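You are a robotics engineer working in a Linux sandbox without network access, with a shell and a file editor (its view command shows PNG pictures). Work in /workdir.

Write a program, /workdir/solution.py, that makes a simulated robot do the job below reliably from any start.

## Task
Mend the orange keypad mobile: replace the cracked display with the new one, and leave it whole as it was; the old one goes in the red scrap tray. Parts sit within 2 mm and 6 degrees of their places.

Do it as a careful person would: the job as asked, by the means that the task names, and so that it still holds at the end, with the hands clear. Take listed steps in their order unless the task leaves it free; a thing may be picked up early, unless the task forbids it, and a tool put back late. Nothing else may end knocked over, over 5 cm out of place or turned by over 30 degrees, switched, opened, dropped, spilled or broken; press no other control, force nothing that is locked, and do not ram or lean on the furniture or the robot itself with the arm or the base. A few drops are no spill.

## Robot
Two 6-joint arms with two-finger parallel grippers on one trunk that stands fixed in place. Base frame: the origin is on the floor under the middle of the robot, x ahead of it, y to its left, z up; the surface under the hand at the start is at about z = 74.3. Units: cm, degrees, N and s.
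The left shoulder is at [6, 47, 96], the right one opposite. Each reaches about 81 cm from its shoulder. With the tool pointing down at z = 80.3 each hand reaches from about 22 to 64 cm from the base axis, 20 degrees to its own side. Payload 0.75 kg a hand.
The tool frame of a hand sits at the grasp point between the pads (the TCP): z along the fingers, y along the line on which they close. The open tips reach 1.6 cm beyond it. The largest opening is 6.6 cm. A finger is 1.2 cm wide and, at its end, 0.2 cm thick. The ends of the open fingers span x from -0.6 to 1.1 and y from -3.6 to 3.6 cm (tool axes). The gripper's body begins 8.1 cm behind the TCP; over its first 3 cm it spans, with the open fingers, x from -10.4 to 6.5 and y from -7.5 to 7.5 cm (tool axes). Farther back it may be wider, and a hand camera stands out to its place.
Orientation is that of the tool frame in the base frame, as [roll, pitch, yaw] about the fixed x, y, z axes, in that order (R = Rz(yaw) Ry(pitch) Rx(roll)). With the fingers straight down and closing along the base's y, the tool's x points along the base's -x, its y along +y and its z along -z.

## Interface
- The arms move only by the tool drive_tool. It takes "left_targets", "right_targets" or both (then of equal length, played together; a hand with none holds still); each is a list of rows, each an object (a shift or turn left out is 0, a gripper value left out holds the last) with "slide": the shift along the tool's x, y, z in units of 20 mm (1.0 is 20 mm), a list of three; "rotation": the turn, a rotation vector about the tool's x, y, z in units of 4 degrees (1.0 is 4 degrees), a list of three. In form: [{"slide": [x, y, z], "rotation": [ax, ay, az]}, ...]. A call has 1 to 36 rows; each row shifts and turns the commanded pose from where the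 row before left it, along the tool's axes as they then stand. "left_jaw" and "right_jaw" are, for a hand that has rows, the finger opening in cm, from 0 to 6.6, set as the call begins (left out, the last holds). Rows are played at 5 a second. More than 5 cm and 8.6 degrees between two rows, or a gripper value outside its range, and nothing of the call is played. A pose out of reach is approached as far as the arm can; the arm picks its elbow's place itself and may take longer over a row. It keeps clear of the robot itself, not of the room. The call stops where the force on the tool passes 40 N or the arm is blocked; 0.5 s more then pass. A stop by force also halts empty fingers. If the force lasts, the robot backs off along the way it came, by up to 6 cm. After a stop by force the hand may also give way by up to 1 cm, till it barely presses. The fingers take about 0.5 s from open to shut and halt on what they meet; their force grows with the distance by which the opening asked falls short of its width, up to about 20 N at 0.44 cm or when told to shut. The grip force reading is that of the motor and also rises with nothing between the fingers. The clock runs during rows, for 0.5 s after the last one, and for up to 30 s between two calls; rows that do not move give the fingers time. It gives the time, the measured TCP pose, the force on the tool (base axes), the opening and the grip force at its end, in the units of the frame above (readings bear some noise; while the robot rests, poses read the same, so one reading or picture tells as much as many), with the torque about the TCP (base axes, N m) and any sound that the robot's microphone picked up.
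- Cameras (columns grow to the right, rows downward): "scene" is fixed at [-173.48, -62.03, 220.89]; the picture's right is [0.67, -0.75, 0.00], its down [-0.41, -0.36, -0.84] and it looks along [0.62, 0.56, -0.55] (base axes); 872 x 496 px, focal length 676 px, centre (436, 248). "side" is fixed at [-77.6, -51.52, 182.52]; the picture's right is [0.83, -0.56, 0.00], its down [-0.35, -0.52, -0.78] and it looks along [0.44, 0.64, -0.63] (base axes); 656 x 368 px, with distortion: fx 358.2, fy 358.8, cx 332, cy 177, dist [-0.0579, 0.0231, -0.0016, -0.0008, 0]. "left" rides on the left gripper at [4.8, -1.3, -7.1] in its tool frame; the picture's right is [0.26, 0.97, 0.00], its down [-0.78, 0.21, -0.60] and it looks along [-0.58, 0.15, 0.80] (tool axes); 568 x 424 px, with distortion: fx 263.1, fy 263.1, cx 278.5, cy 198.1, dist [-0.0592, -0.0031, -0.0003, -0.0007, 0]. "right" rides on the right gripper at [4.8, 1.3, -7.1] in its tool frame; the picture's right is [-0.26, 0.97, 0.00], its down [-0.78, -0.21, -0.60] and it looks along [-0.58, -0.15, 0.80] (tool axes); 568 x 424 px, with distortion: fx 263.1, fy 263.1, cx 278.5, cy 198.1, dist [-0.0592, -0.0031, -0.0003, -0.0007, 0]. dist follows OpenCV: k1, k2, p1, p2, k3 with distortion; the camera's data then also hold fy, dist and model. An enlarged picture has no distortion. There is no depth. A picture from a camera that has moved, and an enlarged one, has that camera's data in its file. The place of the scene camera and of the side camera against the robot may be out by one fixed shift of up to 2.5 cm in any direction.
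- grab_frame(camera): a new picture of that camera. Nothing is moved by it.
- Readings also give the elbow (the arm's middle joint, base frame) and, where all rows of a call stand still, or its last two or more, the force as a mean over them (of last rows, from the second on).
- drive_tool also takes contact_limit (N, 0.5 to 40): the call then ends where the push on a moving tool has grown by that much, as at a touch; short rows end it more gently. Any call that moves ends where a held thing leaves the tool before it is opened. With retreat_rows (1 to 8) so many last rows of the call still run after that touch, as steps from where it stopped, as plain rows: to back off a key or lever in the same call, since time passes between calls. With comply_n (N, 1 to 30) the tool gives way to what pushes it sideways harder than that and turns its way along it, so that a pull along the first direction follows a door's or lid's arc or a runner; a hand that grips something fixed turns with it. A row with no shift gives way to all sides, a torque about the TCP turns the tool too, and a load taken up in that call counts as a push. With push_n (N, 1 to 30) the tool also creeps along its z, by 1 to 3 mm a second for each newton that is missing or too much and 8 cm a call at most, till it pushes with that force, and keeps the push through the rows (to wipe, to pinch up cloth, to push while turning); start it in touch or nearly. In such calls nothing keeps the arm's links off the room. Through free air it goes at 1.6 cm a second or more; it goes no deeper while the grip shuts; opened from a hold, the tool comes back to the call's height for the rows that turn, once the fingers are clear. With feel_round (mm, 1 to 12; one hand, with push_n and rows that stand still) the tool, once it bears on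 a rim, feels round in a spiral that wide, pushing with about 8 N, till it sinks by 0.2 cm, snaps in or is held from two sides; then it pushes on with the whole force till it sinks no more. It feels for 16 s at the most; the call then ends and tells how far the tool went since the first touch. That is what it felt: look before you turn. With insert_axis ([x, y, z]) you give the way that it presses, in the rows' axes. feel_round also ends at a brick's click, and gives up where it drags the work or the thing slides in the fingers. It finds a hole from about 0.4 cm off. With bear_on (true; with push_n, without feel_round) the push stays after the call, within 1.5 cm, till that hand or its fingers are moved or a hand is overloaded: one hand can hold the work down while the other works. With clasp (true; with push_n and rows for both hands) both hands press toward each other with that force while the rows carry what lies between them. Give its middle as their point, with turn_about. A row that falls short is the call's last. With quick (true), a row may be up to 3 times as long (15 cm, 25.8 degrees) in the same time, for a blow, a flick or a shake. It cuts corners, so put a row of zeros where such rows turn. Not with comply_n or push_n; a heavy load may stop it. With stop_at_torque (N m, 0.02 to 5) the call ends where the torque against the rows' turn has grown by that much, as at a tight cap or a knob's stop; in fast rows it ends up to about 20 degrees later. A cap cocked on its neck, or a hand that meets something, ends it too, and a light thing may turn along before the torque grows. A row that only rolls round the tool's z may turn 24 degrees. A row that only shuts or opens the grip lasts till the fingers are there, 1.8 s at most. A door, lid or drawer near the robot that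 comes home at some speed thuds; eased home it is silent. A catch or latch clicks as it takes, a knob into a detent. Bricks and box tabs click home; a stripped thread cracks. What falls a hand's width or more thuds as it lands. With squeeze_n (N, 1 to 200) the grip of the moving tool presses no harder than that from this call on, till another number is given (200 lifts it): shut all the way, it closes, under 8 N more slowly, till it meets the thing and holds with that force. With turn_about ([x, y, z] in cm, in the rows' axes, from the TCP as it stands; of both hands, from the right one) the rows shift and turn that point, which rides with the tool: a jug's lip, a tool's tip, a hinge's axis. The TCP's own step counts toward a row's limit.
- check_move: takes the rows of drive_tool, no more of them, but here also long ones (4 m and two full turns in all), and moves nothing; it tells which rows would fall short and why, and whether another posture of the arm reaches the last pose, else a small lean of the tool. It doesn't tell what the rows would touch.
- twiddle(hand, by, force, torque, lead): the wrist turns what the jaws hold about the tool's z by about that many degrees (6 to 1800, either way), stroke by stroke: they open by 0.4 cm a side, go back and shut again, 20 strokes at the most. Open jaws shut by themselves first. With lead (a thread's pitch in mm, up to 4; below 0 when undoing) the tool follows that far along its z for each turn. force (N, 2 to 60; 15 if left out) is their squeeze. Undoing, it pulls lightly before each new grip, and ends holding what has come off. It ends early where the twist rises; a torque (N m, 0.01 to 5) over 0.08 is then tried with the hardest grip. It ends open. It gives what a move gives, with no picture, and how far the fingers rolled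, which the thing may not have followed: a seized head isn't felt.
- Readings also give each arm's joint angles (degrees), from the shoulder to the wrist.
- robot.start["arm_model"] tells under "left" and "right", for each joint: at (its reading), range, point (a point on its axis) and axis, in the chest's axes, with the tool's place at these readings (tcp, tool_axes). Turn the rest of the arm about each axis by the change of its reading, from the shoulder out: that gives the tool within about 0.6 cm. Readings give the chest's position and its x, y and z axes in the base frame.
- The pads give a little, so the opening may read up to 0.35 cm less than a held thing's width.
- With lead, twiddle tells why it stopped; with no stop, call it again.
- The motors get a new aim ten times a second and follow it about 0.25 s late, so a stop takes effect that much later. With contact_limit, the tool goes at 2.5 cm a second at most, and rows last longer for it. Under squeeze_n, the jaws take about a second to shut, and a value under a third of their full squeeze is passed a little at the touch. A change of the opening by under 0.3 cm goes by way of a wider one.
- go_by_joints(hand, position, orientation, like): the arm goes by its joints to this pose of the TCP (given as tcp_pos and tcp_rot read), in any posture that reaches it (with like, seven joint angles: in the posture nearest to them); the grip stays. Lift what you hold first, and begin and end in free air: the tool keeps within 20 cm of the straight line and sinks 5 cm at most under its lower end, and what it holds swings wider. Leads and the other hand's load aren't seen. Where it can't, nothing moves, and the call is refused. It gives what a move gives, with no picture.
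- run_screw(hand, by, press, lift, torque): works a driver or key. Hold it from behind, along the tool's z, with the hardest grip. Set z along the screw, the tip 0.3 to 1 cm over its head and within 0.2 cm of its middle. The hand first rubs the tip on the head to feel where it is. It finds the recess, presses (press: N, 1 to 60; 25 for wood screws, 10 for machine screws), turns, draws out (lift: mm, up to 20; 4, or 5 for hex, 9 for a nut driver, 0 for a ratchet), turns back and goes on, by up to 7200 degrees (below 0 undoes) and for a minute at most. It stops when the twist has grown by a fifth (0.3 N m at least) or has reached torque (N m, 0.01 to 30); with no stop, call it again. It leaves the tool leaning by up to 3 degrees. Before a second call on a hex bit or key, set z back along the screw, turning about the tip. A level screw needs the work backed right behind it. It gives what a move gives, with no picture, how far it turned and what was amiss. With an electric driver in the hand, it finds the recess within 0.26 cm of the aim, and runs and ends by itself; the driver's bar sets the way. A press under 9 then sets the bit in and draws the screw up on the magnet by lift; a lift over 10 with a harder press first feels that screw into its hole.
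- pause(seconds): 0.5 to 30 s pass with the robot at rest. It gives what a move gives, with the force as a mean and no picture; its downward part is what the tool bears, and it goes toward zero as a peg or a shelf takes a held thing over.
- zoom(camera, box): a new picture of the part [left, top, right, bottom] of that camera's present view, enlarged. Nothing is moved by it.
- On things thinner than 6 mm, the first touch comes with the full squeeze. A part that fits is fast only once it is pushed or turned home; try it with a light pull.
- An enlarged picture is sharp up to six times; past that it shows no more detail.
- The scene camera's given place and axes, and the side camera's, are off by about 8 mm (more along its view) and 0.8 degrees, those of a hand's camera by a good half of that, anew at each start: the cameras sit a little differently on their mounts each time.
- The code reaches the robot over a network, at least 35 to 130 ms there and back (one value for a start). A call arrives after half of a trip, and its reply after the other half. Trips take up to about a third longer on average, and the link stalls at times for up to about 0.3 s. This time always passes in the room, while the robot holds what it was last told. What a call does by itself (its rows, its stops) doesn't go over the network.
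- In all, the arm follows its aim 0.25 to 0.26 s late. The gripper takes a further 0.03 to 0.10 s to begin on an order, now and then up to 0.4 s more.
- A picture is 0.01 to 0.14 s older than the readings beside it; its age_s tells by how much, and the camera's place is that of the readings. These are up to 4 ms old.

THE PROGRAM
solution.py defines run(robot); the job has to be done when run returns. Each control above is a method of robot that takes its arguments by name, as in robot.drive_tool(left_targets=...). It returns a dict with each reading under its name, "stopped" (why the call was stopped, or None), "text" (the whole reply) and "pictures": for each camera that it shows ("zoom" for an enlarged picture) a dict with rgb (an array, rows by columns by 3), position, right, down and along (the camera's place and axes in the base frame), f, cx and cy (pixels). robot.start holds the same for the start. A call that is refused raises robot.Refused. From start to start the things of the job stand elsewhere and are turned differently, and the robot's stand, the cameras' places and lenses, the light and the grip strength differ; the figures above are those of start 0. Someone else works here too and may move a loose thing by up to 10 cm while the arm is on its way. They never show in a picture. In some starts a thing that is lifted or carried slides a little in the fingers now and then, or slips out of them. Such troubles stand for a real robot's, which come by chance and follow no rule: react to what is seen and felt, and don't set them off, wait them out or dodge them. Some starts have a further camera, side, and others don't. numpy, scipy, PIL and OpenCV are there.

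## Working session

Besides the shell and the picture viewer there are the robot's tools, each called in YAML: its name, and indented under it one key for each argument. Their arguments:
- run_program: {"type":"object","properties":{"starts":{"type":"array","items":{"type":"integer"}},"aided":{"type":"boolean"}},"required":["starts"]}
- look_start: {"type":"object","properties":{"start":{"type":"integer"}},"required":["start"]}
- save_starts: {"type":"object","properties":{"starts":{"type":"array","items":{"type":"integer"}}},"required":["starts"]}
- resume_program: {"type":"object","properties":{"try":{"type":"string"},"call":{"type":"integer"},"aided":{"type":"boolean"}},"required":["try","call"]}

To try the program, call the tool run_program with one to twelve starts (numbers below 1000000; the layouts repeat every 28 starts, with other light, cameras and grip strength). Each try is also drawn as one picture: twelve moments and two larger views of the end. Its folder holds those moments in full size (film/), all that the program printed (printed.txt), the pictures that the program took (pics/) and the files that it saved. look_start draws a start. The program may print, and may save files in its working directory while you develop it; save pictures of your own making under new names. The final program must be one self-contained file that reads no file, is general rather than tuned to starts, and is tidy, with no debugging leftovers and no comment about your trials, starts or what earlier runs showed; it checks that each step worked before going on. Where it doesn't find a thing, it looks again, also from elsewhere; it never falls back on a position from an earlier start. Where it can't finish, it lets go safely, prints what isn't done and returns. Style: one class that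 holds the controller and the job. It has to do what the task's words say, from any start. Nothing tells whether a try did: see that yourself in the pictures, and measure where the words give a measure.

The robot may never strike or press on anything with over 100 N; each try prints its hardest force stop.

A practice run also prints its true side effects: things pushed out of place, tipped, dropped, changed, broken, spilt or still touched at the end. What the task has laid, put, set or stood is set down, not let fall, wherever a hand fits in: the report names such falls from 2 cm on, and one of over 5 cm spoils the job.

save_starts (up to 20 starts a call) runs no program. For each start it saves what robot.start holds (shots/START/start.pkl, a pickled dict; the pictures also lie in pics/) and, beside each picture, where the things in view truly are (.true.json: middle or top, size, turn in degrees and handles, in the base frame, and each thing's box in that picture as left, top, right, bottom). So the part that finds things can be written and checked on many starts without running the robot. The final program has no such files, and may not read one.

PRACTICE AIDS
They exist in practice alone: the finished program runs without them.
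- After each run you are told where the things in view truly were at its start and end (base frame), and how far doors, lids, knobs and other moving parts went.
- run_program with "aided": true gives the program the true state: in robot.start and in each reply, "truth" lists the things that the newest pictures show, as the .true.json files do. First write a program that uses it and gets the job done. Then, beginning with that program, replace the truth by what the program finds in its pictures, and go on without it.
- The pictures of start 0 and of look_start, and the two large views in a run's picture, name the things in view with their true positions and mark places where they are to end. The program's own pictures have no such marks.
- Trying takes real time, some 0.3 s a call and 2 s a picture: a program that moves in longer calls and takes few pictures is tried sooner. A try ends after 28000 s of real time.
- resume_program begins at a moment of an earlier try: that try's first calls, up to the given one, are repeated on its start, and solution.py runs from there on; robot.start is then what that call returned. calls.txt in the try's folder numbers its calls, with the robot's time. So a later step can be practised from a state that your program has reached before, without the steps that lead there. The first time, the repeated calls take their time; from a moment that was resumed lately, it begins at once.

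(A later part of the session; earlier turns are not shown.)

```bash
cd /workdir && sed -n 1,560p solution.py
```

```text
"""Mends the keypad mobile: takes it apart, swaps the cracked display for the new one and closes it again.

Lengths are in cm, angles in degrees, poses are 4x4 matrices. The work is done in the jig's frame: its origin is the
middle of the jig's top, x points to the phone's camera end and z up. A part's origin is the middle of its foot.
"""
from contextlib import suppress
from copy import copy
from itertools import product
from types import SimpleNamespace as Record

import cv2
import numpy as np
from numpy.linalg import inv, norm
from scipy.fft import irfft2, rfft2
from scipy.spatial.transform import Rotation


# ---------------------------------------------------------------- poses

def pose(rotation=None, position=(0, 0, 0)):
    T = np.eye(4)
    T[:3, 3] = position
    if rotation is not None:
        T[:3, :3] = rotation
    return T


def rotation_by(vector):
    return cv2.Rodrigues(np.radians(np.asarray(vector, float)))[0]


def shift(x=0.0, y=0.0, z=0.0):
    return pose(None, (x, y, z))


def turn(x=0.0, y=0.0, z=0.0):
    return pose(rotation_by((x, y, z)))


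def apply(T, points):
    return np.asarray(points, float) @ np.swapaxes(T[..., :3, :3], -1, -2) + (T[..., None, :3, 3] if T.ndim > 2
                                                                              else T[:3, 3])


def twist(x):
    return pose(rotation_by(x[3:]), x[:3])


def untwist(T):
    return np.r_[T[:3, 3], np.degrees(Rotation.from_matrix(T[:3, :3]).as_rotvec())]


def gap(A, B):
    """Shift and turn from pose A to pose B, in the frame that both are given in."""
    return untwist(pose(B[:3, :3] @ A[:3, :3].T, B[:3, 3] - A[:3, 3]))


def between(A, B, share):
    step = gap(A, B) * share
    return pose(rotation_by(step[3:]) @ A[:3, :3], A[:3, 3] + step[:3])


def heading(T):
    """The turn about the vertical, by whichever of the x and y axes lies flatter."""
    x, y = (T[0, 0], T[1, 0]) if abs(T[2, 0]) < abs(T[2, 1]) + 0.3 else (T[1, 1], -T[0, 1])
    return np.degrees(np.arctan2(y, x))


def slope(T):
    return np.degrees(np.arccos(np.clip(T[2, 2], -1, 1)))


def levelled(T, z):
    return shift(T[0, 3], T[1, 3], z) @ turn(z=heading(T))


def unit(v):
    return v / np.maximum(norm(v, axis=-1, keepdims=True), 1e-9)


def crossing(lines, guess):
    """The shift from a guessed point to where lines, each given by two points, come closest to crossing."""
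    weight, pull = 0.02 * np.eye(3), np.zeros(3)
    for a, b in lines:
        across = np.eye(3) - np.outer(unit(b - a), unit(b - a))
        weight, pull = weight + across, pull + across @ (b - guess)
    return np.linalg.solve(weight, pull)


# ---------------------------------------------------------------- what the things look like

# Each colour with the share by which its brightness varies.
COLOURS = {
    'mat': ((80, 130, 168), .25), 'wall': ((80, 115, 145), .4), 'metal': ((170, 165, 163), .35),
    'red': ((170, 44, 42), .3), 'orange': ((250, 136, 62), .15), 'stripe': ((203, 102, 46), .03),
    'black': ((42, 40, 42), .3), 'dark': ((80, 81, 82), .25), 'shade': ((58, 58, 60), .45),
    'grey': ((145, 145, 148), .12), 'yellow': ((250, 195, 50), .2), 'lens': ((80, 72, 62), .3),
    'white': ((215, 216, 210), .12), 'key': ((146, 149, 140), .05), 'sheet': ((145, 141, 130), .12),
    'green': ((54, 170, 78), .15), 'navy': ((45, 70, 108), .25), 'flex': ((215, 132, 50), .2),
    'gold': ((160, 122, 42), .55), 'glass': ((30, 40, 95), .5), 'cell': ((48, 108, 74), .2), 'pad': ((185, 146, 60), .3),
    'olive': ((66, 82, 45), .35), 'moss': ((32, 62, 42), .5),
}
COLOUR_INDEX = {name: i for i, name in enumerate(COLOURS)}
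# What colours turn into on an upright face, which gets little light and mirrors the mat.
DIMMED = {'gold': 'olive', 'pad': 'olive', 'cell': 'moss', 'dark': 'black', 'shade': 'black', 'white': 'wall'}
DIM = np.array([COLOUR_INDEX[DIMMED.get(name, name)] for name in COLOURS])
RGB = np.array([rgb for rgb, _ in COLOURS.values()], np.float32)
SPREAD = np.array([spread for _, spread in COLOURS.values()], np.float32)
GLOSSY = np.isin(list(COLOURS), ['red', 'orange', 'stripe', 'yellow', 'green', 'flex', 'gold', 'cell', 'pad'])


def contrast_tables(ceiling):
    """For each pair of colours, clipped at a ceiling: the channel weights that best tell them apart, and how well."""
    rgb = np.minimum(RGB, ceiling)
    varying = SPREAD[:, None] * RGB * (RGB < ceiling)
    variance = varying[:, :, None] * varying[:, None]
    step = rgb[:, None] - rgb
    w = np.linalg.solve(14 ** 2 * np.eye(3) + variance[:, None] + variance, step[..., None])[..., 0]
    power = np.maximum((w * step).sum(-1), 1e-6)
    w /= power[..., None]
    # Glare adds white to the main board, so that only its hue tells it from the mat.
    navy, mat, hue = COLOUR_INDEX['navy'], COLOUR_INDEX['mat'], np.array([0.7, -1, 0.3])
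    w[navy, mat], w[mat, navy] = hue / (hue @ step[navy, mat]), hue / (hue @ step[mat, navy])
    return np.float32(w), np.sqrt(power)


def block(colour, x, y, z, corner=0.05, bevel=0.0, edges='t', side=None):
    """A box. Its top (t) and bottom (b) outlines, short of its rounded corners, are looked for in pictures.

    Its other edges (o) are looked for only when it is seen from the side or from below.
    """
    return Record(colour=colour, side=side or colour, lo=np.array([x[0], y[0], z[0]], float),
                  hi=np.array([x[1], y[1], z[1]], float), round=False, corner=corner, bevel=bevel, edges=edges)


def patch(colour, x, y, z, edges='t'):
    return block(colour, x, y, (z - 0.01, z + 0.003), 0.02, edges=edges)


def disc(colour, x, y, z, rx, ry=None, edges='t'):
    solid = patch(colour, (x - rx, x + rx), (y - (ry or rx), y + (ry or rx)), z, edges)
    solid.round = True
    return solid


def pair(near, far):
    return [(near, far), (-far, -near)]


def outline(solid, up, step):
    """Points along the top or bottom outline of a solid, each with its direction."""
    middle, half = (solid.lo + solid.hi) / 2, (solid.hi - solid.lo) / 2
    middle[2] += up * (half[2] - solid.bevel)
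    if solid.round:
        count = max(4, int(1.5 * np.pi * (half[0] + half[1]) / step))
        for a in np.linspace(0, 2 * np.pi, count, endpoint=False):
            yield middle + half * (np.cos(a), np.sin(a), 0), half * (-np.sin(a), np.cos(a), 0)
        return
    for axis in (0, 1):
        length = max(half[axis] - solid.corner - 0.04, 0)
        count = max(1, round(2 * length / step))
        along, across = np.eye(3)[axis], np.eye(3)[1 - axis]
        for t in ((np.arange(count) + 0.5) / count * 2 - 1) * length:
            for sign in (1, -1):
                yield middle + along * t + across * sign * (half[1 - axis] - solid.bevel), np.cross([0, 0, sign], across)


def other_edges(solid, step):
    yield from outline(solid, -1, step)
    for x, y, z in box_corners(solid.lo + solid.bevel, solid.hi - solid.bevel)[1::2]:
        for below in np.arange(step, z - solid.lo[2] - step / 2, step):
            yield np.array([x, y, z - below]), np.array([0, 0, 1.0])


def shape(solids, step=0.2):
    edges = [(point, direction, {'t': 1, 'b': -1, 'o': 0}[face], solid.bevel, i)
             for i, solid in enumerate(solids) for face in solid.edges for point, direction
             in (other_edges(solid, step) if face == 'o' else outline(solid, 1 if face == 't' else -1, step))]
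    points, directions, ups, bevels, owners = map(np.array, zip(*edges))
    directions = unit(directions)
    lo, hi = np.array([s.lo for s in solids]), np.array([s.hi for s in solids])
    return Record(lo=lo, hi=hi, round=np.array([s.round for s in solids]), low=lo.min(0), high=hi.max(0),
                  colour=np.array([[COLOUR_INDEX[s.colour], COLOUR_INDEX[s.side]] for s in solids]),
                  points=points, directions=directions, bevels=bevels, owners=owners, usual=ups != 0, up=2,
                  outward=np.cross(directions, [0, 0, 1.0]) + ups[:, None] * [0, 0, 1.0])


def as_lit(form, T):
    """A shape with all its edges, of which only the face that the pose turns up is bright."""
    return Record(**{**vars(form), 'colour': np.c_[form.colour[:, 0], DIM[form.colour[:, 0]]],
                     'up': np.abs(T[2, :3]).argmax(), 'usual': form.usual | True})


def box_corners(lo, hi):
    return np.array([(x, y, z) for x in (lo[0], hi[0]) for y in (lo[1], hi[1]) for z in (lo[2], hi[2])])


def display(face, marks):
    return shape([block('white', (-2.6, 2.6), (-2.1, 2.1), (0, 0.54), edges='tb'),
                  patch(face, (-2.49, 2.49), (-1.99, 1.99), 0.55, '' if face == 'white' else 't'),
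                  patch('flex', (-2.6, -0.8), (-1, 1), 0.56), patch('dark', (-1.28, -0.93), (-0.78, 0.78), 0.6)] + marks)


MAT = -2.0
TUMBLED = 70
JIG = shape(
    [block('mat', (-60, 60), (-60, 60), (MAT - 1, MAT), edges=''),
     block('wall', (-8.79, 8.79), (-3.79, 3.79), (MAT, -0.06), edges=''),
     block('metal', (-8.8, 8.8), (-3.8, 3.8), (-0.06, 0), 0.5), disc('yellow', -4, -3.3, 0.04, 0.39)]
    + [block('red', x, (-2.2, 2.2), (0, 0.7), 0.1, 0.08) for x in pair(6.63, 7.59)]
    + [block('red', x, y, (0, 0.45), 0.1, 0.08) for x in pair(5.2, 6.2) for y in pair(2.7, 3.2)]
    # The phone's front shell and keypad, which stay in the jig.
    + [block('dark', (-6.6, 6.6), (-2.7, 2.7), (0.12, 0.3), 0.45, 0.08, 'b'),
       block('dark', (-6.6, -2.5), (-2.7, 2.7), (0.3, 0.9), 0.45),
       block('dark', (-2.5, 0.57), (-2.25, 2.25), (0.3, 0.9), edges=''),
       block('dark', (5.83, 6.6), (-2.7, 2.7), (0.3, 0.9), 0.45), patch('white', (-5.73, 0.3), (-2.12, 2.12), 0.9)]
    + [block('dark', (5, 6.1), y, (0.3, 0.9)) for y in pair(2.13, 2.7)]
    + [disc('key', -5.18 + 0.958 * i, y, 0.905, 0.3, 0.42) for i in range(6) for y in (-1.26, 0, 1.26)])
BOARD = shape(
    [block('navy', (-6.23, 6.23), (-2.37, 2.37), (0, 0.1)), block('metal', (0.32, 2.12), (-1.56, 1.56), (0.1, 0.42))]
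    + [patch('pad', (-0.7, -0.28), (y - 0.14, y + 0.14), 0.14) for y in (-0.2, -0.7, -1.2)])
FRAME = shape(
    [block('grey', (-6.15, 6.15), y, (0.67, 1.13), 0) for y in pair(2.1, 2.7)]
    + [block('grey', x, (-2.25, 2.25), (0.67, 1.15), 0) for x in pair(5.9, 6.6)]
    + [block('grey', x, (-2.1, 2.1), (0.67, 1.15), side='shade')
       for x in ((-5.95, -5.53), (-0.15, 0.23), (2.21, 2.6), (4.17, 4.57), (5.83, 5.95))]
    + [block('grey', x, y, (0.67, 1.15), side='shade')
       for x, half in (((-5.55, -0.1), 2.03), ((0.18, 2.25), 1.64), ((2.56, 4.2), 1.53), ((4.53, 5.87), 0.63))
       for y in pair(half, 2.12)]
    + [block('grey', x, (-2.7, 2.7), (0.57, 1.14), edges='') for x in pair(5.9, 6.45)]
    + [block('grey', (-2.45, 4.95), y, (0, 0.67), edges='b') for y in pair(2.4, 2.7)]
    + [block('grey', x, (-2.4, 2.4), (1.15, 1.42), edges='') for x in pair(6.0, 6.3)])
BATTERY = shape([block('cell', (-2.69, 2.62), (-2, 2), (0, 1.0), 0.1, 0.05, 'to'),
                 patch('white', (1.65, 2.53), (-1.92, 1.92), 1.08)]
                + [patch('pad', (2.05, 2.6), (y - 0.15, y + 0.15), -0.01) for y in (-0.2, -0.7, -1.2)], 0.13)
SPEAKER = shape([block('dark', (-0.77, 0.77), (-1.52, 1.52), (0, 0.97), bevel=0.03, edges='to'),
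                 disc('white', 0.01, 0, 1.07, 0.55, 1.17), disc('dark', 0.01, 0, 1.1, 0.35, 0.885)], 0.15)
CAMERA = shape([block('gold', (-0.595, 0.595), (-0.595, 0.595), (0, 0.9), edges='to'),
                block('shade', (-0.29, 0.29), (-0.29, 0.29), (0.9, 0.99), edges=''),
                disc('shade', 0, 0, 1.0, 0.415), disc('glass', 0, 0, 1.02, 0.211)], 0.08)
COVER_BODY = [block('orange', (-6.6, 6.6), (-2.7, 2.7), (0.05, 0.9), 0.45, 0.08, 'tb'), disc('lens', 5.2, 0, 0.92, 0.55)]
COVER = shape(
    COVER_BODY + [patch('stripe', (-5.29 + 0.54 * k, -5.07 + 0.54 * k), (-1.66, 1.66), 0.91) for k in range(10)]
    + [disc('lens', x, y, 0.9, 0.1, edges='') for x in (2.93, 3.35, 3.77) for y in np.arange(-2.5, 3) * 0.51])
TRAY_FLOOR = 0.4
TRAY = shape([block('red', (-5.4, 5.4), (-4.4, 4.4), (0, TRAY_FLOOR), edges='')]
             + [block('red', x, (-4.7, 4.7), (0, 2.4), 1.0) for x in pair(5.2, 5.75)]
             + [block('red', (-5.7, 5.7), y, (0, 2.4), 1.0) for y in pair(4.2, 4.75)], 0.3)


def kind(title, form, seat=(0, 0, 0), rim=0.0, low=0.0, width=0.0, along=(0,), others=(), symmetry=360, clicks=0):
    """A thing of the job.

    rim: how far over its seat it rests when it misses it. low: the lowest that a fingertip goes over its foot.
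    width, along: the grip across it and the places along it where the fingers have room in the phone.
    others: grips (x, y, turn, width) for outside the phone. clicks: how many catches hold once it is home.
    """
    grips = [(x, 0, 0, width, True) for x in along] + [(*grip, False) for grip in others]
    hull = np.stack(np.meshgrid(*np.linspace(form.low[:2], form.high[:2], 14).T, (0, form.high[2])), -1).reshape(-1, 3)
    return Record(title=title, shape=form, hull=hull, middle=np.array([0, 0, 0.48 * form.high[2]]), seat=shift(*seat),
                  long=form.high[0] > 5, rim=rim, low=low, grips=grips, symmetry=symmetry, clicks=clicks)


OFF_CENTRE = [(x, 0, 0, 5.4) for x in (-1.5, 1.5, -3, 3, -4.5, 4.5)]
DISPLAY = dict(seat=(3.2, 0, 0.3), rim=0.6, low=0.04, width=4.2, along=(-0.4, 0, -1.0),
               others=[(0.6, 0, 0, 4.2), (1.2, 0, 0, 4.2)] + [(0, y, 90, 5.2) for y in (0, -1.2, 1.2)])
KINDS = {
    'cover': kind('back cover', COVER, (0, 0, 1.5), 0.25, 0.34, 5.4, others=OFF_CENTRE, clicks=2),
    'battery': kind('battery', BATTERY, (-2.82, 0, 1), 0.5, 0.56, 4.0, (0, -0.8, 0.8),
                    [(0, y, 90, 5.36) for y in (0, -1, 1)]),
    'speaker': kind('speaker', SPEAKER, (3.38, 0, 1), 0.5, 0.54, 3.0, symmetry=180,
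                    others=[(0, y, 90, 1.54) for y in (0, -0.7, 0.7)]),
    'camera': kind('camera module', CAMERA, (5.2, 0, 1), 0.5, 0.54, 1.2, (-0.08,), [(0, 0, 90, 1.2)], symmetry=90),
    'frame': kind('middle frame', FRAME, (0, 0, 0.33), 0.7, 0.47, 5.4, clicks=1,
                  others=OFF_CENTRE + [(0.04, y, 90, 0.38) for y in (0, -0.7, 0.7)]),
    'board': kind('main board', BOARD, (0, 0, 0.9), 0.4, 0.1, 3.08, (1.2,), [(1.22, 0, 90, 1.78)]),
    'old': kind('cracked display', display('sheet', []), **DISPLAY),
    'new': kind('new display', display('white', [disc('green', 1.3, 0.1, 0.56, 0.7)]), **DISPLAY),
    'tray': kind('scrap tray', TRAY, symmetry=180),
}
SMALL = ['battery', 'speaker', 'camera']
STACK = ['cover', *SMALL, 'frame', 'board']
# What has to be out of the phone before a part can be taken out or put in, from the top down.
ABOVE = {'old': STACK, 'new': STACK, 'board': STACK[:5], 'frame': STACK[:4], 'camera': STACK[:1], 'speaker': STACK[:1],
         'battery': STACK[:1], 'cover': [], 'tray': []}
# How far frame and cover stand over their seats till their catches hold.
PROUD = 0.17


# ---------------------------------------------------------------- pictures

def lens_of(shot):
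    axes = np.array([shot['right'], shot['down'], shot['along']]).T
    return Record(f=np.array([shot['f'], shot.get('fy', shot['f'])]), c=np.array([shot['cx'], shot['cy']]) - 0.5,
                  k=np.array(shot.get('dist', [0] * 5), float), size=np.array(shot['rgb'].shape[1::-1]),
                  given=pose(Rotation.from_matrix(axes).as_matrix(), shot['position']))


def bluish(rgb):
    return (rgb[..., 2] > 1.3 * rgb[..., 0]) & (rgb[..., 1] > 1.12 * rgb[..., 0]) & (rgb[..., 2] > 45)


def picture(shot, gain=(1, 1, 1), scene=()):
    """A picture, balanced so that the mat has its known colour; by the given gain where little mat shows."""
    pic = lens_of(shot)
    rgb = shot['rgb'].astype(np.float32)
    uv = np.stack(np.meshgrid(*(np.arange(0.0, n, 6) for n in pic.size)), -1).reshape(-1, 2)
    coarse = rgb[::6, ::6].reshape(-1, 3)
    mat = coarse[bluish(coarse) & (cast(scene, rays(pic, uv))[1] <= COLOUR_INDEX['mat'])]
    pic.gain = RGB[COLOUR_INDEX['mat']] / np.median(mat, axis=0) if len(mat) > 200 else np.float32(gain)
    pic.rgb, pic.ceiling = rgb * pic.gain, 247 * pic.gain
    pic.contrast, pic.quality = contrast_tables(pic.ceiling)
    pic.hidden = np.zeros(rgb.shape[:2], np.uint8)
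    return pic


def project(lens, X):
    z = np.maximum(X[..., 2], 1e-3)
    x, y, k = X[..., 0] / z, X[..., 1] / z, lens.k
    r2 = np.minimum(x * x + y * y, 3.0)
    radial = 1 + r2 * (k[0] + r2 * k[1])
    return np.stack([x * radial + 2 * k[2] * x * y + k[3] * (r2 + 2 * x * x),
                     y * radial + 2 * k[3] * x * y + k[2] * (r2 + 2 * y * y)], -1) * lens.f + lens.c


def rays(lens, uv):
    d = np.concatenate([(uv - lens.c) / lens.f, np.ones(uv.shape[:-1] + (1,))], -1)
    for _ in range(6 if lens.k.any() else 0):
        d[..., :2] += (uv - project(lens, d)) / lens.f
    return d


def sample(image, uv):
    uv = uv.astype(np.float32)
    return cv2.remap(image, uv[..., 0], uv[..., 1], cv2.INTER_LINEAR, borderMode=cv2.BORDER_REPLICATE)


def in_view(pic, uv):
    at = np.clip(uv, 0, pic.size - 1).round().astype(int)
    return (uv > 4).all(-1) & (uv < pic.size - 5).all(-1) & (pic.hidden[at[..., 1], at[..., 0]] == 0)


def likeness(pic, rgb, colour):
    """From 0 to 1: how well pixels of a picture match a colour (one index, or one for each pixel)."""
    # Glare can make the main board as bright as the mat, but its blue stays the more violet one.
    red, green, blue = np.moveaxis(rgb, -1, 0)
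    violet = np.clip(((red + blue) / 2 - green) / 4, 0, 1) * np.clip((blue - red) / 15 - 1, 0, 1)
    mean, glossy = RGB[colour], GLOSSY[colour]
    length, tint = norm(mean, axis=-1), mean - mean.mean(-1, keepdims=True)
    rgb = np.where(rgb > pic.ceiling, np.maximum(rgb, mean), rgb)
    glare = rgb.mean(-1) - mean.mean(-1) * (rgb * tint).sum(-1) / ((tint ** 2).sum(-1) + 1)
    rgb = rgb - (np.clip(glare, 0, 0.15 * length) * glossy)[..., None]
    scale = (rgb * mean).sum(-1) / length ** 2
    hue_error = norm(rgb - scale[..., None] * mean, axis=-1) / (7 + 0.05 * norm(rgb, axis=-1))
    brightness_error = (scale - 1) / (SPREAD[colour] * 0.6 + 0.08 + 12 / length + 0.1 * glossy)
    match = 1 / (1 + ((hue_error ** 2 + brightness_error ** 2) / 3) ** 2)
    return np.select([np.equal(colour, COLOUR_INDEX['navy']), np.equal(colour, COLOUR_INDEX['mat'])],
                     [np.maximum(0.6 * match, violet), match * (1 - violet)], match).astype(np.float32)


def cast(scene, directions):
    """First hits of camera rays on a scene of (shape, pose in the camera's frame): depth, colour, member, solid."""
    depth = np.full(len(directions), 1e6)
    colour, member, solid = (np.full(len(directions), -1) for _ in range(3))
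    for k, (form, T) in enumerate(scene):
        origin = (-T[:3, 3] @ T[:3, :3]).astype(np.float32)
        v = (directions @ T[:3, :3]).astype(np.float32)
        v[np.abs(v) < 1e-7] = 1e-7
        a, b = (form.low - origin) / v, (form.high - origin) / v
        index = np.flatnonzero(np.minimum(a, b).max(1) <= np.maximum(a, b).min(1))
        v = v[index]
        enter = np.full((len(index), len(form.lo)), -1e9, np.float32)
        leave = -enter
        for axis in (form.up - 2, form.up - 1, form.up):
            a, b = ((bound[:, axis] - origin[axis]).astype(np.float32) / v[:, axis, None] for bound in (form.lo, form.hi))
            near = np.minimum(a, b)
            enter, leave = np.maximum(enter, near), np.minimum(leave, np.maximum(a, b))
        hit, on_side, r = (enter <= leave) & (enter > 0), (enter > near).astype(int), form.round
        offset = 2 * (origin[:2] + enter[:, r, None] * v[:, None, :2]) - (form.lo + form.hi)[r, :2]
        hit[:, r] &= ((offset / (form.hi - form.lo)[r, :2]) ** 2).sum(-1) <= 1
        enter = np.where(hit, enter - 1e-5 * np.arange(len(form.lo)), 1e6)
        first = enter.argmin(1)
        t = enter[np.arange(len(first)), first]
        nearer = t < depth[index] - 1e-4
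        index, first = index[nearer], first[nearer]
        depth[index], member[index], solid[index] = t[nearer], k, first
        colour[index] = form.colour[first, on_side[nearer, first]]
    return depth, colour, member, solid


def apart(form, A, B):
    """How far the top corners of a shape lie apart, at the most, between two poses."""
    corners = box_corners(form.low, form.high)[1::2]
    return norm(apply(A, corners) - apply(B, corners), axis=1).max()


def moved(scene, moving, motion):
    return [(form, motion @ T if k in moving else T) for k, (form, T) in enumerate(scene)]


def visible_edges(pic, scene, moving):
    """The outline points of the scene's moving members that part two colours in this view."""
    X, direction, owner = [], [], []
    for k in moving:
        form, T = scene[k]
        points, along = apply(T, form.points), form.directions @ T[:3, :3].T
        side = unit(np.cross(along, points))
        side *= np.sign((side * (form.outward @ T[:3, :3].T)).sum(1))[:, None]
        used = form.usual | (unit(T[:3, 3]) @ T[:3, 2] > -0.55)
        X.append((points + side * form.bevels[:, None])[used])
        direction.append(along[used])
        owner.append(np.c_[np.full(len(points), k), form.owners][used])
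    X, direction, owner = np.vstack(X), np.vstack(direction), np.vstack(owner)
    uv = project(pic, X)
    ok = in_view(pic, uv) & (X[:, 2] > 2) & ((X[:, :2] ** 2).sum(1) < 2.4 * X[:, 2] ** 2)
    X, direction, owner, uv = X[ok], direction[ok], owner[ok], uv[ok]
    tangent = unit(project(pic, X + 0.01 * direction) - uv)
    normal = np.c_[-tangent[:, 1], tangent[:, 0]]
    flanks = (uv[:, None] + normal[:, None] * [[-1.6], [1.6]]).reshape(-1, 2)
    depth, colour, member, solid = (a.reshape(-1, 2) for a in cast(scene, rays(pic, flanks)))
    own = (member == owner[:, :1]) & (solid == owner[:, 1:]) & (np.abs(depth - X[:, 2:]) < 0.5)
    ok = own.any(1) & ~(~own & (depth < X[:, 2:] - 0.25)).any(1) & (colour.min(1) >= 0)
    ok &= pic.quality[colour[:, 1], colour[:, 0]] > 1.3
    # The outline of a thing in front must not be taken for an edge that runs close beside it, and a thing that
    # seems sunk into the jig lies on it.
    others = [member for k, member in enumerate(scene) if k not in moving and member[0] is not JIG]
    beside = (uv[:, None] + normal[:, None] * [[-7], [7]]).reshape(-1, 2)
    ok &= cast(others, rays(pic, beside))[0].reshape(-1, 2).min(1) > X[:, 2] + (0.5 if 0 in moving else -0.8)
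    return Record(X=X[ok], direction=direction[ok], uv=uv[ok], normal=normal[ok], tangent=tangent[ok],
                  weights=pic.contrast[colour[ok, 1], colour[ok, 0]])


def edge_offsets(pic, edges, reach):
    """For each expected edge point: how many pixels off the edge lies, whether it was found, and its contrast."""
    steps = np.arange(-reach - 2, reach + 2.01, 0.5)
    uv = edges.uv[:, None] + edges.normal[:, None] * steps[:, None]
    profile = sum(sample(pic.rgb, uv + edges.tangent[:, None] * s) for s in (-1, 0, 1)) / 3
    profile = (profile * edges.weights[:, None]).sum(2)
    rise = (profile[:, 8:] - profile[:, :-8]) * 0.3 + (profile[:, 6:-2] - profile[:, 2:-6]) * 0.7
    steps, inner = steps[5:-5], rise[:, 1:-1]
    peak = (inner >= rise[:, :-2]) & (inner > rise[:, 2:]) & (inner > 0.16)
    score = np.where(peak, np.minimum(inner, 0.9) * np.exp(-0.7 * (steps / reach) ** 2), 0)
    best, i = score.argmax(1), np.arange(len(score))
    a, b, c = rise[i, best], rise[i, best + 1], rise[i, best + 2]
    return steps[best] + 0.25 * (a - c) / np.minimum(a - 2 * b + c, -1e-6), score[i, best] > 0, b


def edge_jacobian(pic, edges, T):
    """Pixels along each edge's normal for 1 cm or 1 degree of the frame T."""
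    lever = edges.X - T[:3, 3]
    motions = [T[:3, i] for i in range(3)] + [np.cross(T[:3, i], lever) * np.pi / 180 for i in range(3)]
    return np.stack([((project(pic, edges.X + 1e-3 * m) - edges.uv) * edges.normal).sum(1) * 1e3 for m in motions], 1)


def refine(pic, scene, moving, start, sigma, reaches=(6, 4, 2), traced=None):
    """Fits the frame with which the scene's moving members go to the picture's edges, from start and within sigma.

    The edges are those of the traced members, or of all that move. They are good to a pixel, or to 0.3 mm at best.
    """
    prior = np.diag(1 / np.asarray(sigma, float) ** 2)
    fit = nothing = Record(T=start, share=0.0, count=0, covariance=inv(prior))
    for reach in reaches:
        edges = visible_edges(pic, moved(scene, moving, fit.T @ inv(start)), traced or moving)
        if len(edges.X) < 8:
            return nothing
        grain = max(1, 0.03 * pic.f[0] / np.median(edges.X[:, 2]))
        offsets, found, strength = edge_offsets(pic, edges, round(reach * grain))
        offsets, J = offsets / grain, edge_jacobian(pic, edges, fit.T) / grain
        so_far, x = untwist(inv(start) @ fit.T), np.zeros(6)
        for scale in (reach, reach / 2, max(reach / 4, 0.6), max(reach / 5, 0.6)):
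            w = found * np.minimum(strength, 0.7) / (1 + ((offsets - J @ x) / scale) ** 2) ** 2
            information = J.T @ (J * w[:, None]) + prior
            x = np.linalg.solve(information, J.T @ (w * offsets) - prior @ so_far)
        good = found & (np.abs(offsets - J @ x) < 1.0)
        fit = Record(T=fit.T @ twist(x), share=good.mean(), count=int(good.sum()),
                     covariance=inv(information - 0.98 * prior))
    return fit


def search(pic, scene, moving, start, span, turns=(0,)):
    """The shift (up to span along the frame's x and y) and turn about its z with the most contrast on the edges."""
    edges = visible_edges(pic, scene, moving)
    if len(edges.X) < 8:
        return start
    some = np.linspace(0, len(edges.X) - 1, min(len(edges.X), 260)).astype(int)
    points, directions = apply(inv(start), edges.X[some]), edges.direction[some] @ start[:3, :3]
    scale = pic.f[0] / np.median(edges.X[:, 2])
    blur = float(np.clip(span * scale / 9, 1.2, 5.0))
    image, step = cv2.GaussianBlur(pic.rgb, (0, 0), blur * 0.6), blur * 1.2 / scale
    steps = np.arange(-np.ceil(span / step), np.ceil(span / step) + 1) * step
    shifts = np.stack(np.meshgrid(steps, steps, [0.0]), -1).reshape(-1, 3)
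    best = (-np.inf, start)
    for angle in turns:
        R = rotation_by((0, 0, angle))
        turned = points @ R.T
        uv = project(pic, apply(start, turned[None] + shifts[:, None]))
        tangent = unit(project(pic, apply(start, turned + 0.01 * directions @ R.T)) - project(pic, apply(start, turned)))
        normal = np.c_[-tangent[:, 1], tangent[:, 0]] * blur
        rise = ((sample(image, uv + normal) - sample(image, uv - normal)) * edges.weights[some]).sum(2)
        score = np.clip(rise, -0.1, 0.5).mean(1)
        if score.max() > best[0]:
            best = (score.max(), start @ pose(R, shifts[score.argmax()]))
    return best[1]


def agreement(pic, scene, k):
    """How much better the picture's colours fit the scene with member k than without it.

    Returns the mean over its pixels, from -1 to 1, and the sum.
    """
    form, T = scene[k]
    box = project(pic, apply(T, box_corners(form.low, form.high)))
    lo, hi = np.clip(box.min(0), 0, pic.size), np.clip(box.max(0), 0, pic.size)
    uv = np.stack(np.meshgrid(*(np.linspace(a, b, 44) for a, b in zip(lo, hi))), -1).reshape(-1, 2)
    uv = uv[in_view(pic, uv)]
    directions = rays(pic, uv)
    depth, colour, _, _ = cast([scene[k]], directions)
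    depth_behind, behind, _, _ = cast(scene[:k] + scene[k + 1:], directions)
    shows = (colour >= 0) & (depth < depth_behind + 0.3)
    if shows.sum() < 30:
        return 0.0, 0.0
    rgb = sample(pic.rgb, uv[shows][None])[0]
    gain = likeness(pic, rgb, colour[shows]) - likeness(pic, rgb, behind[shows])
    return float(gain.mean()), float(gain.sum() * np.prod((hi - lo) / 43))


# ---------------------------------------------------------------- maps of the bench, seen from above

CELL = 0.25
MAP_ORIGIN = np.array([-36.0, -32.0])
MAP = np.stack(np.meshgrid(np.arange(-36, 36, CELL), np.arange(-32, 28, CELL), [0.0]), -1)[:, :, 0]


def cells(points):
    """Map rows and columns of points."""
    at = np.clip(((points[..., :2] - MAP_ORIGIN) / CELL).round().astype(int), 0, np.array(MAP.shape[1::-1]) - 1)
    return at[..., 1], at[..., 0]


def disk(radius):
    return cv2.getStructuringElement(cv2.MORPH_ELLIPSE, (2 * round(radius / CELL) + 1,) * 2)


def grown(image, margin):
    return cv2.dilate(image, disk(margin))


def height_map(members):
    heights = np.full(MAP.shape[:2], MAT, np.float32)
    solids = [apply(T, box_corners(lo, hi)) for form, T in members for lo, hi in zip(form.lo, form.hi)
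              if hi[2] - lo[2] > 0.05]
    for corners in sorted(solids, key=lambda c: c[:, 2].max()):
        polygon = cv2.convexHull(((corners[:, :2] - MAP_ORIGIN) / CELL * 16).round().astype(np.int32))
        cv2.fillConvexPoly(heights, polygon, float(corners[:, 2].max()), shift=4)
    return heights


def stamp(form, angle):
    """The colour of a shape from straight above, turned by angle, on map cells round its origin (-1: none)."""
    reach = np.ceil(norm(form.high[:2]) / CELL)
```

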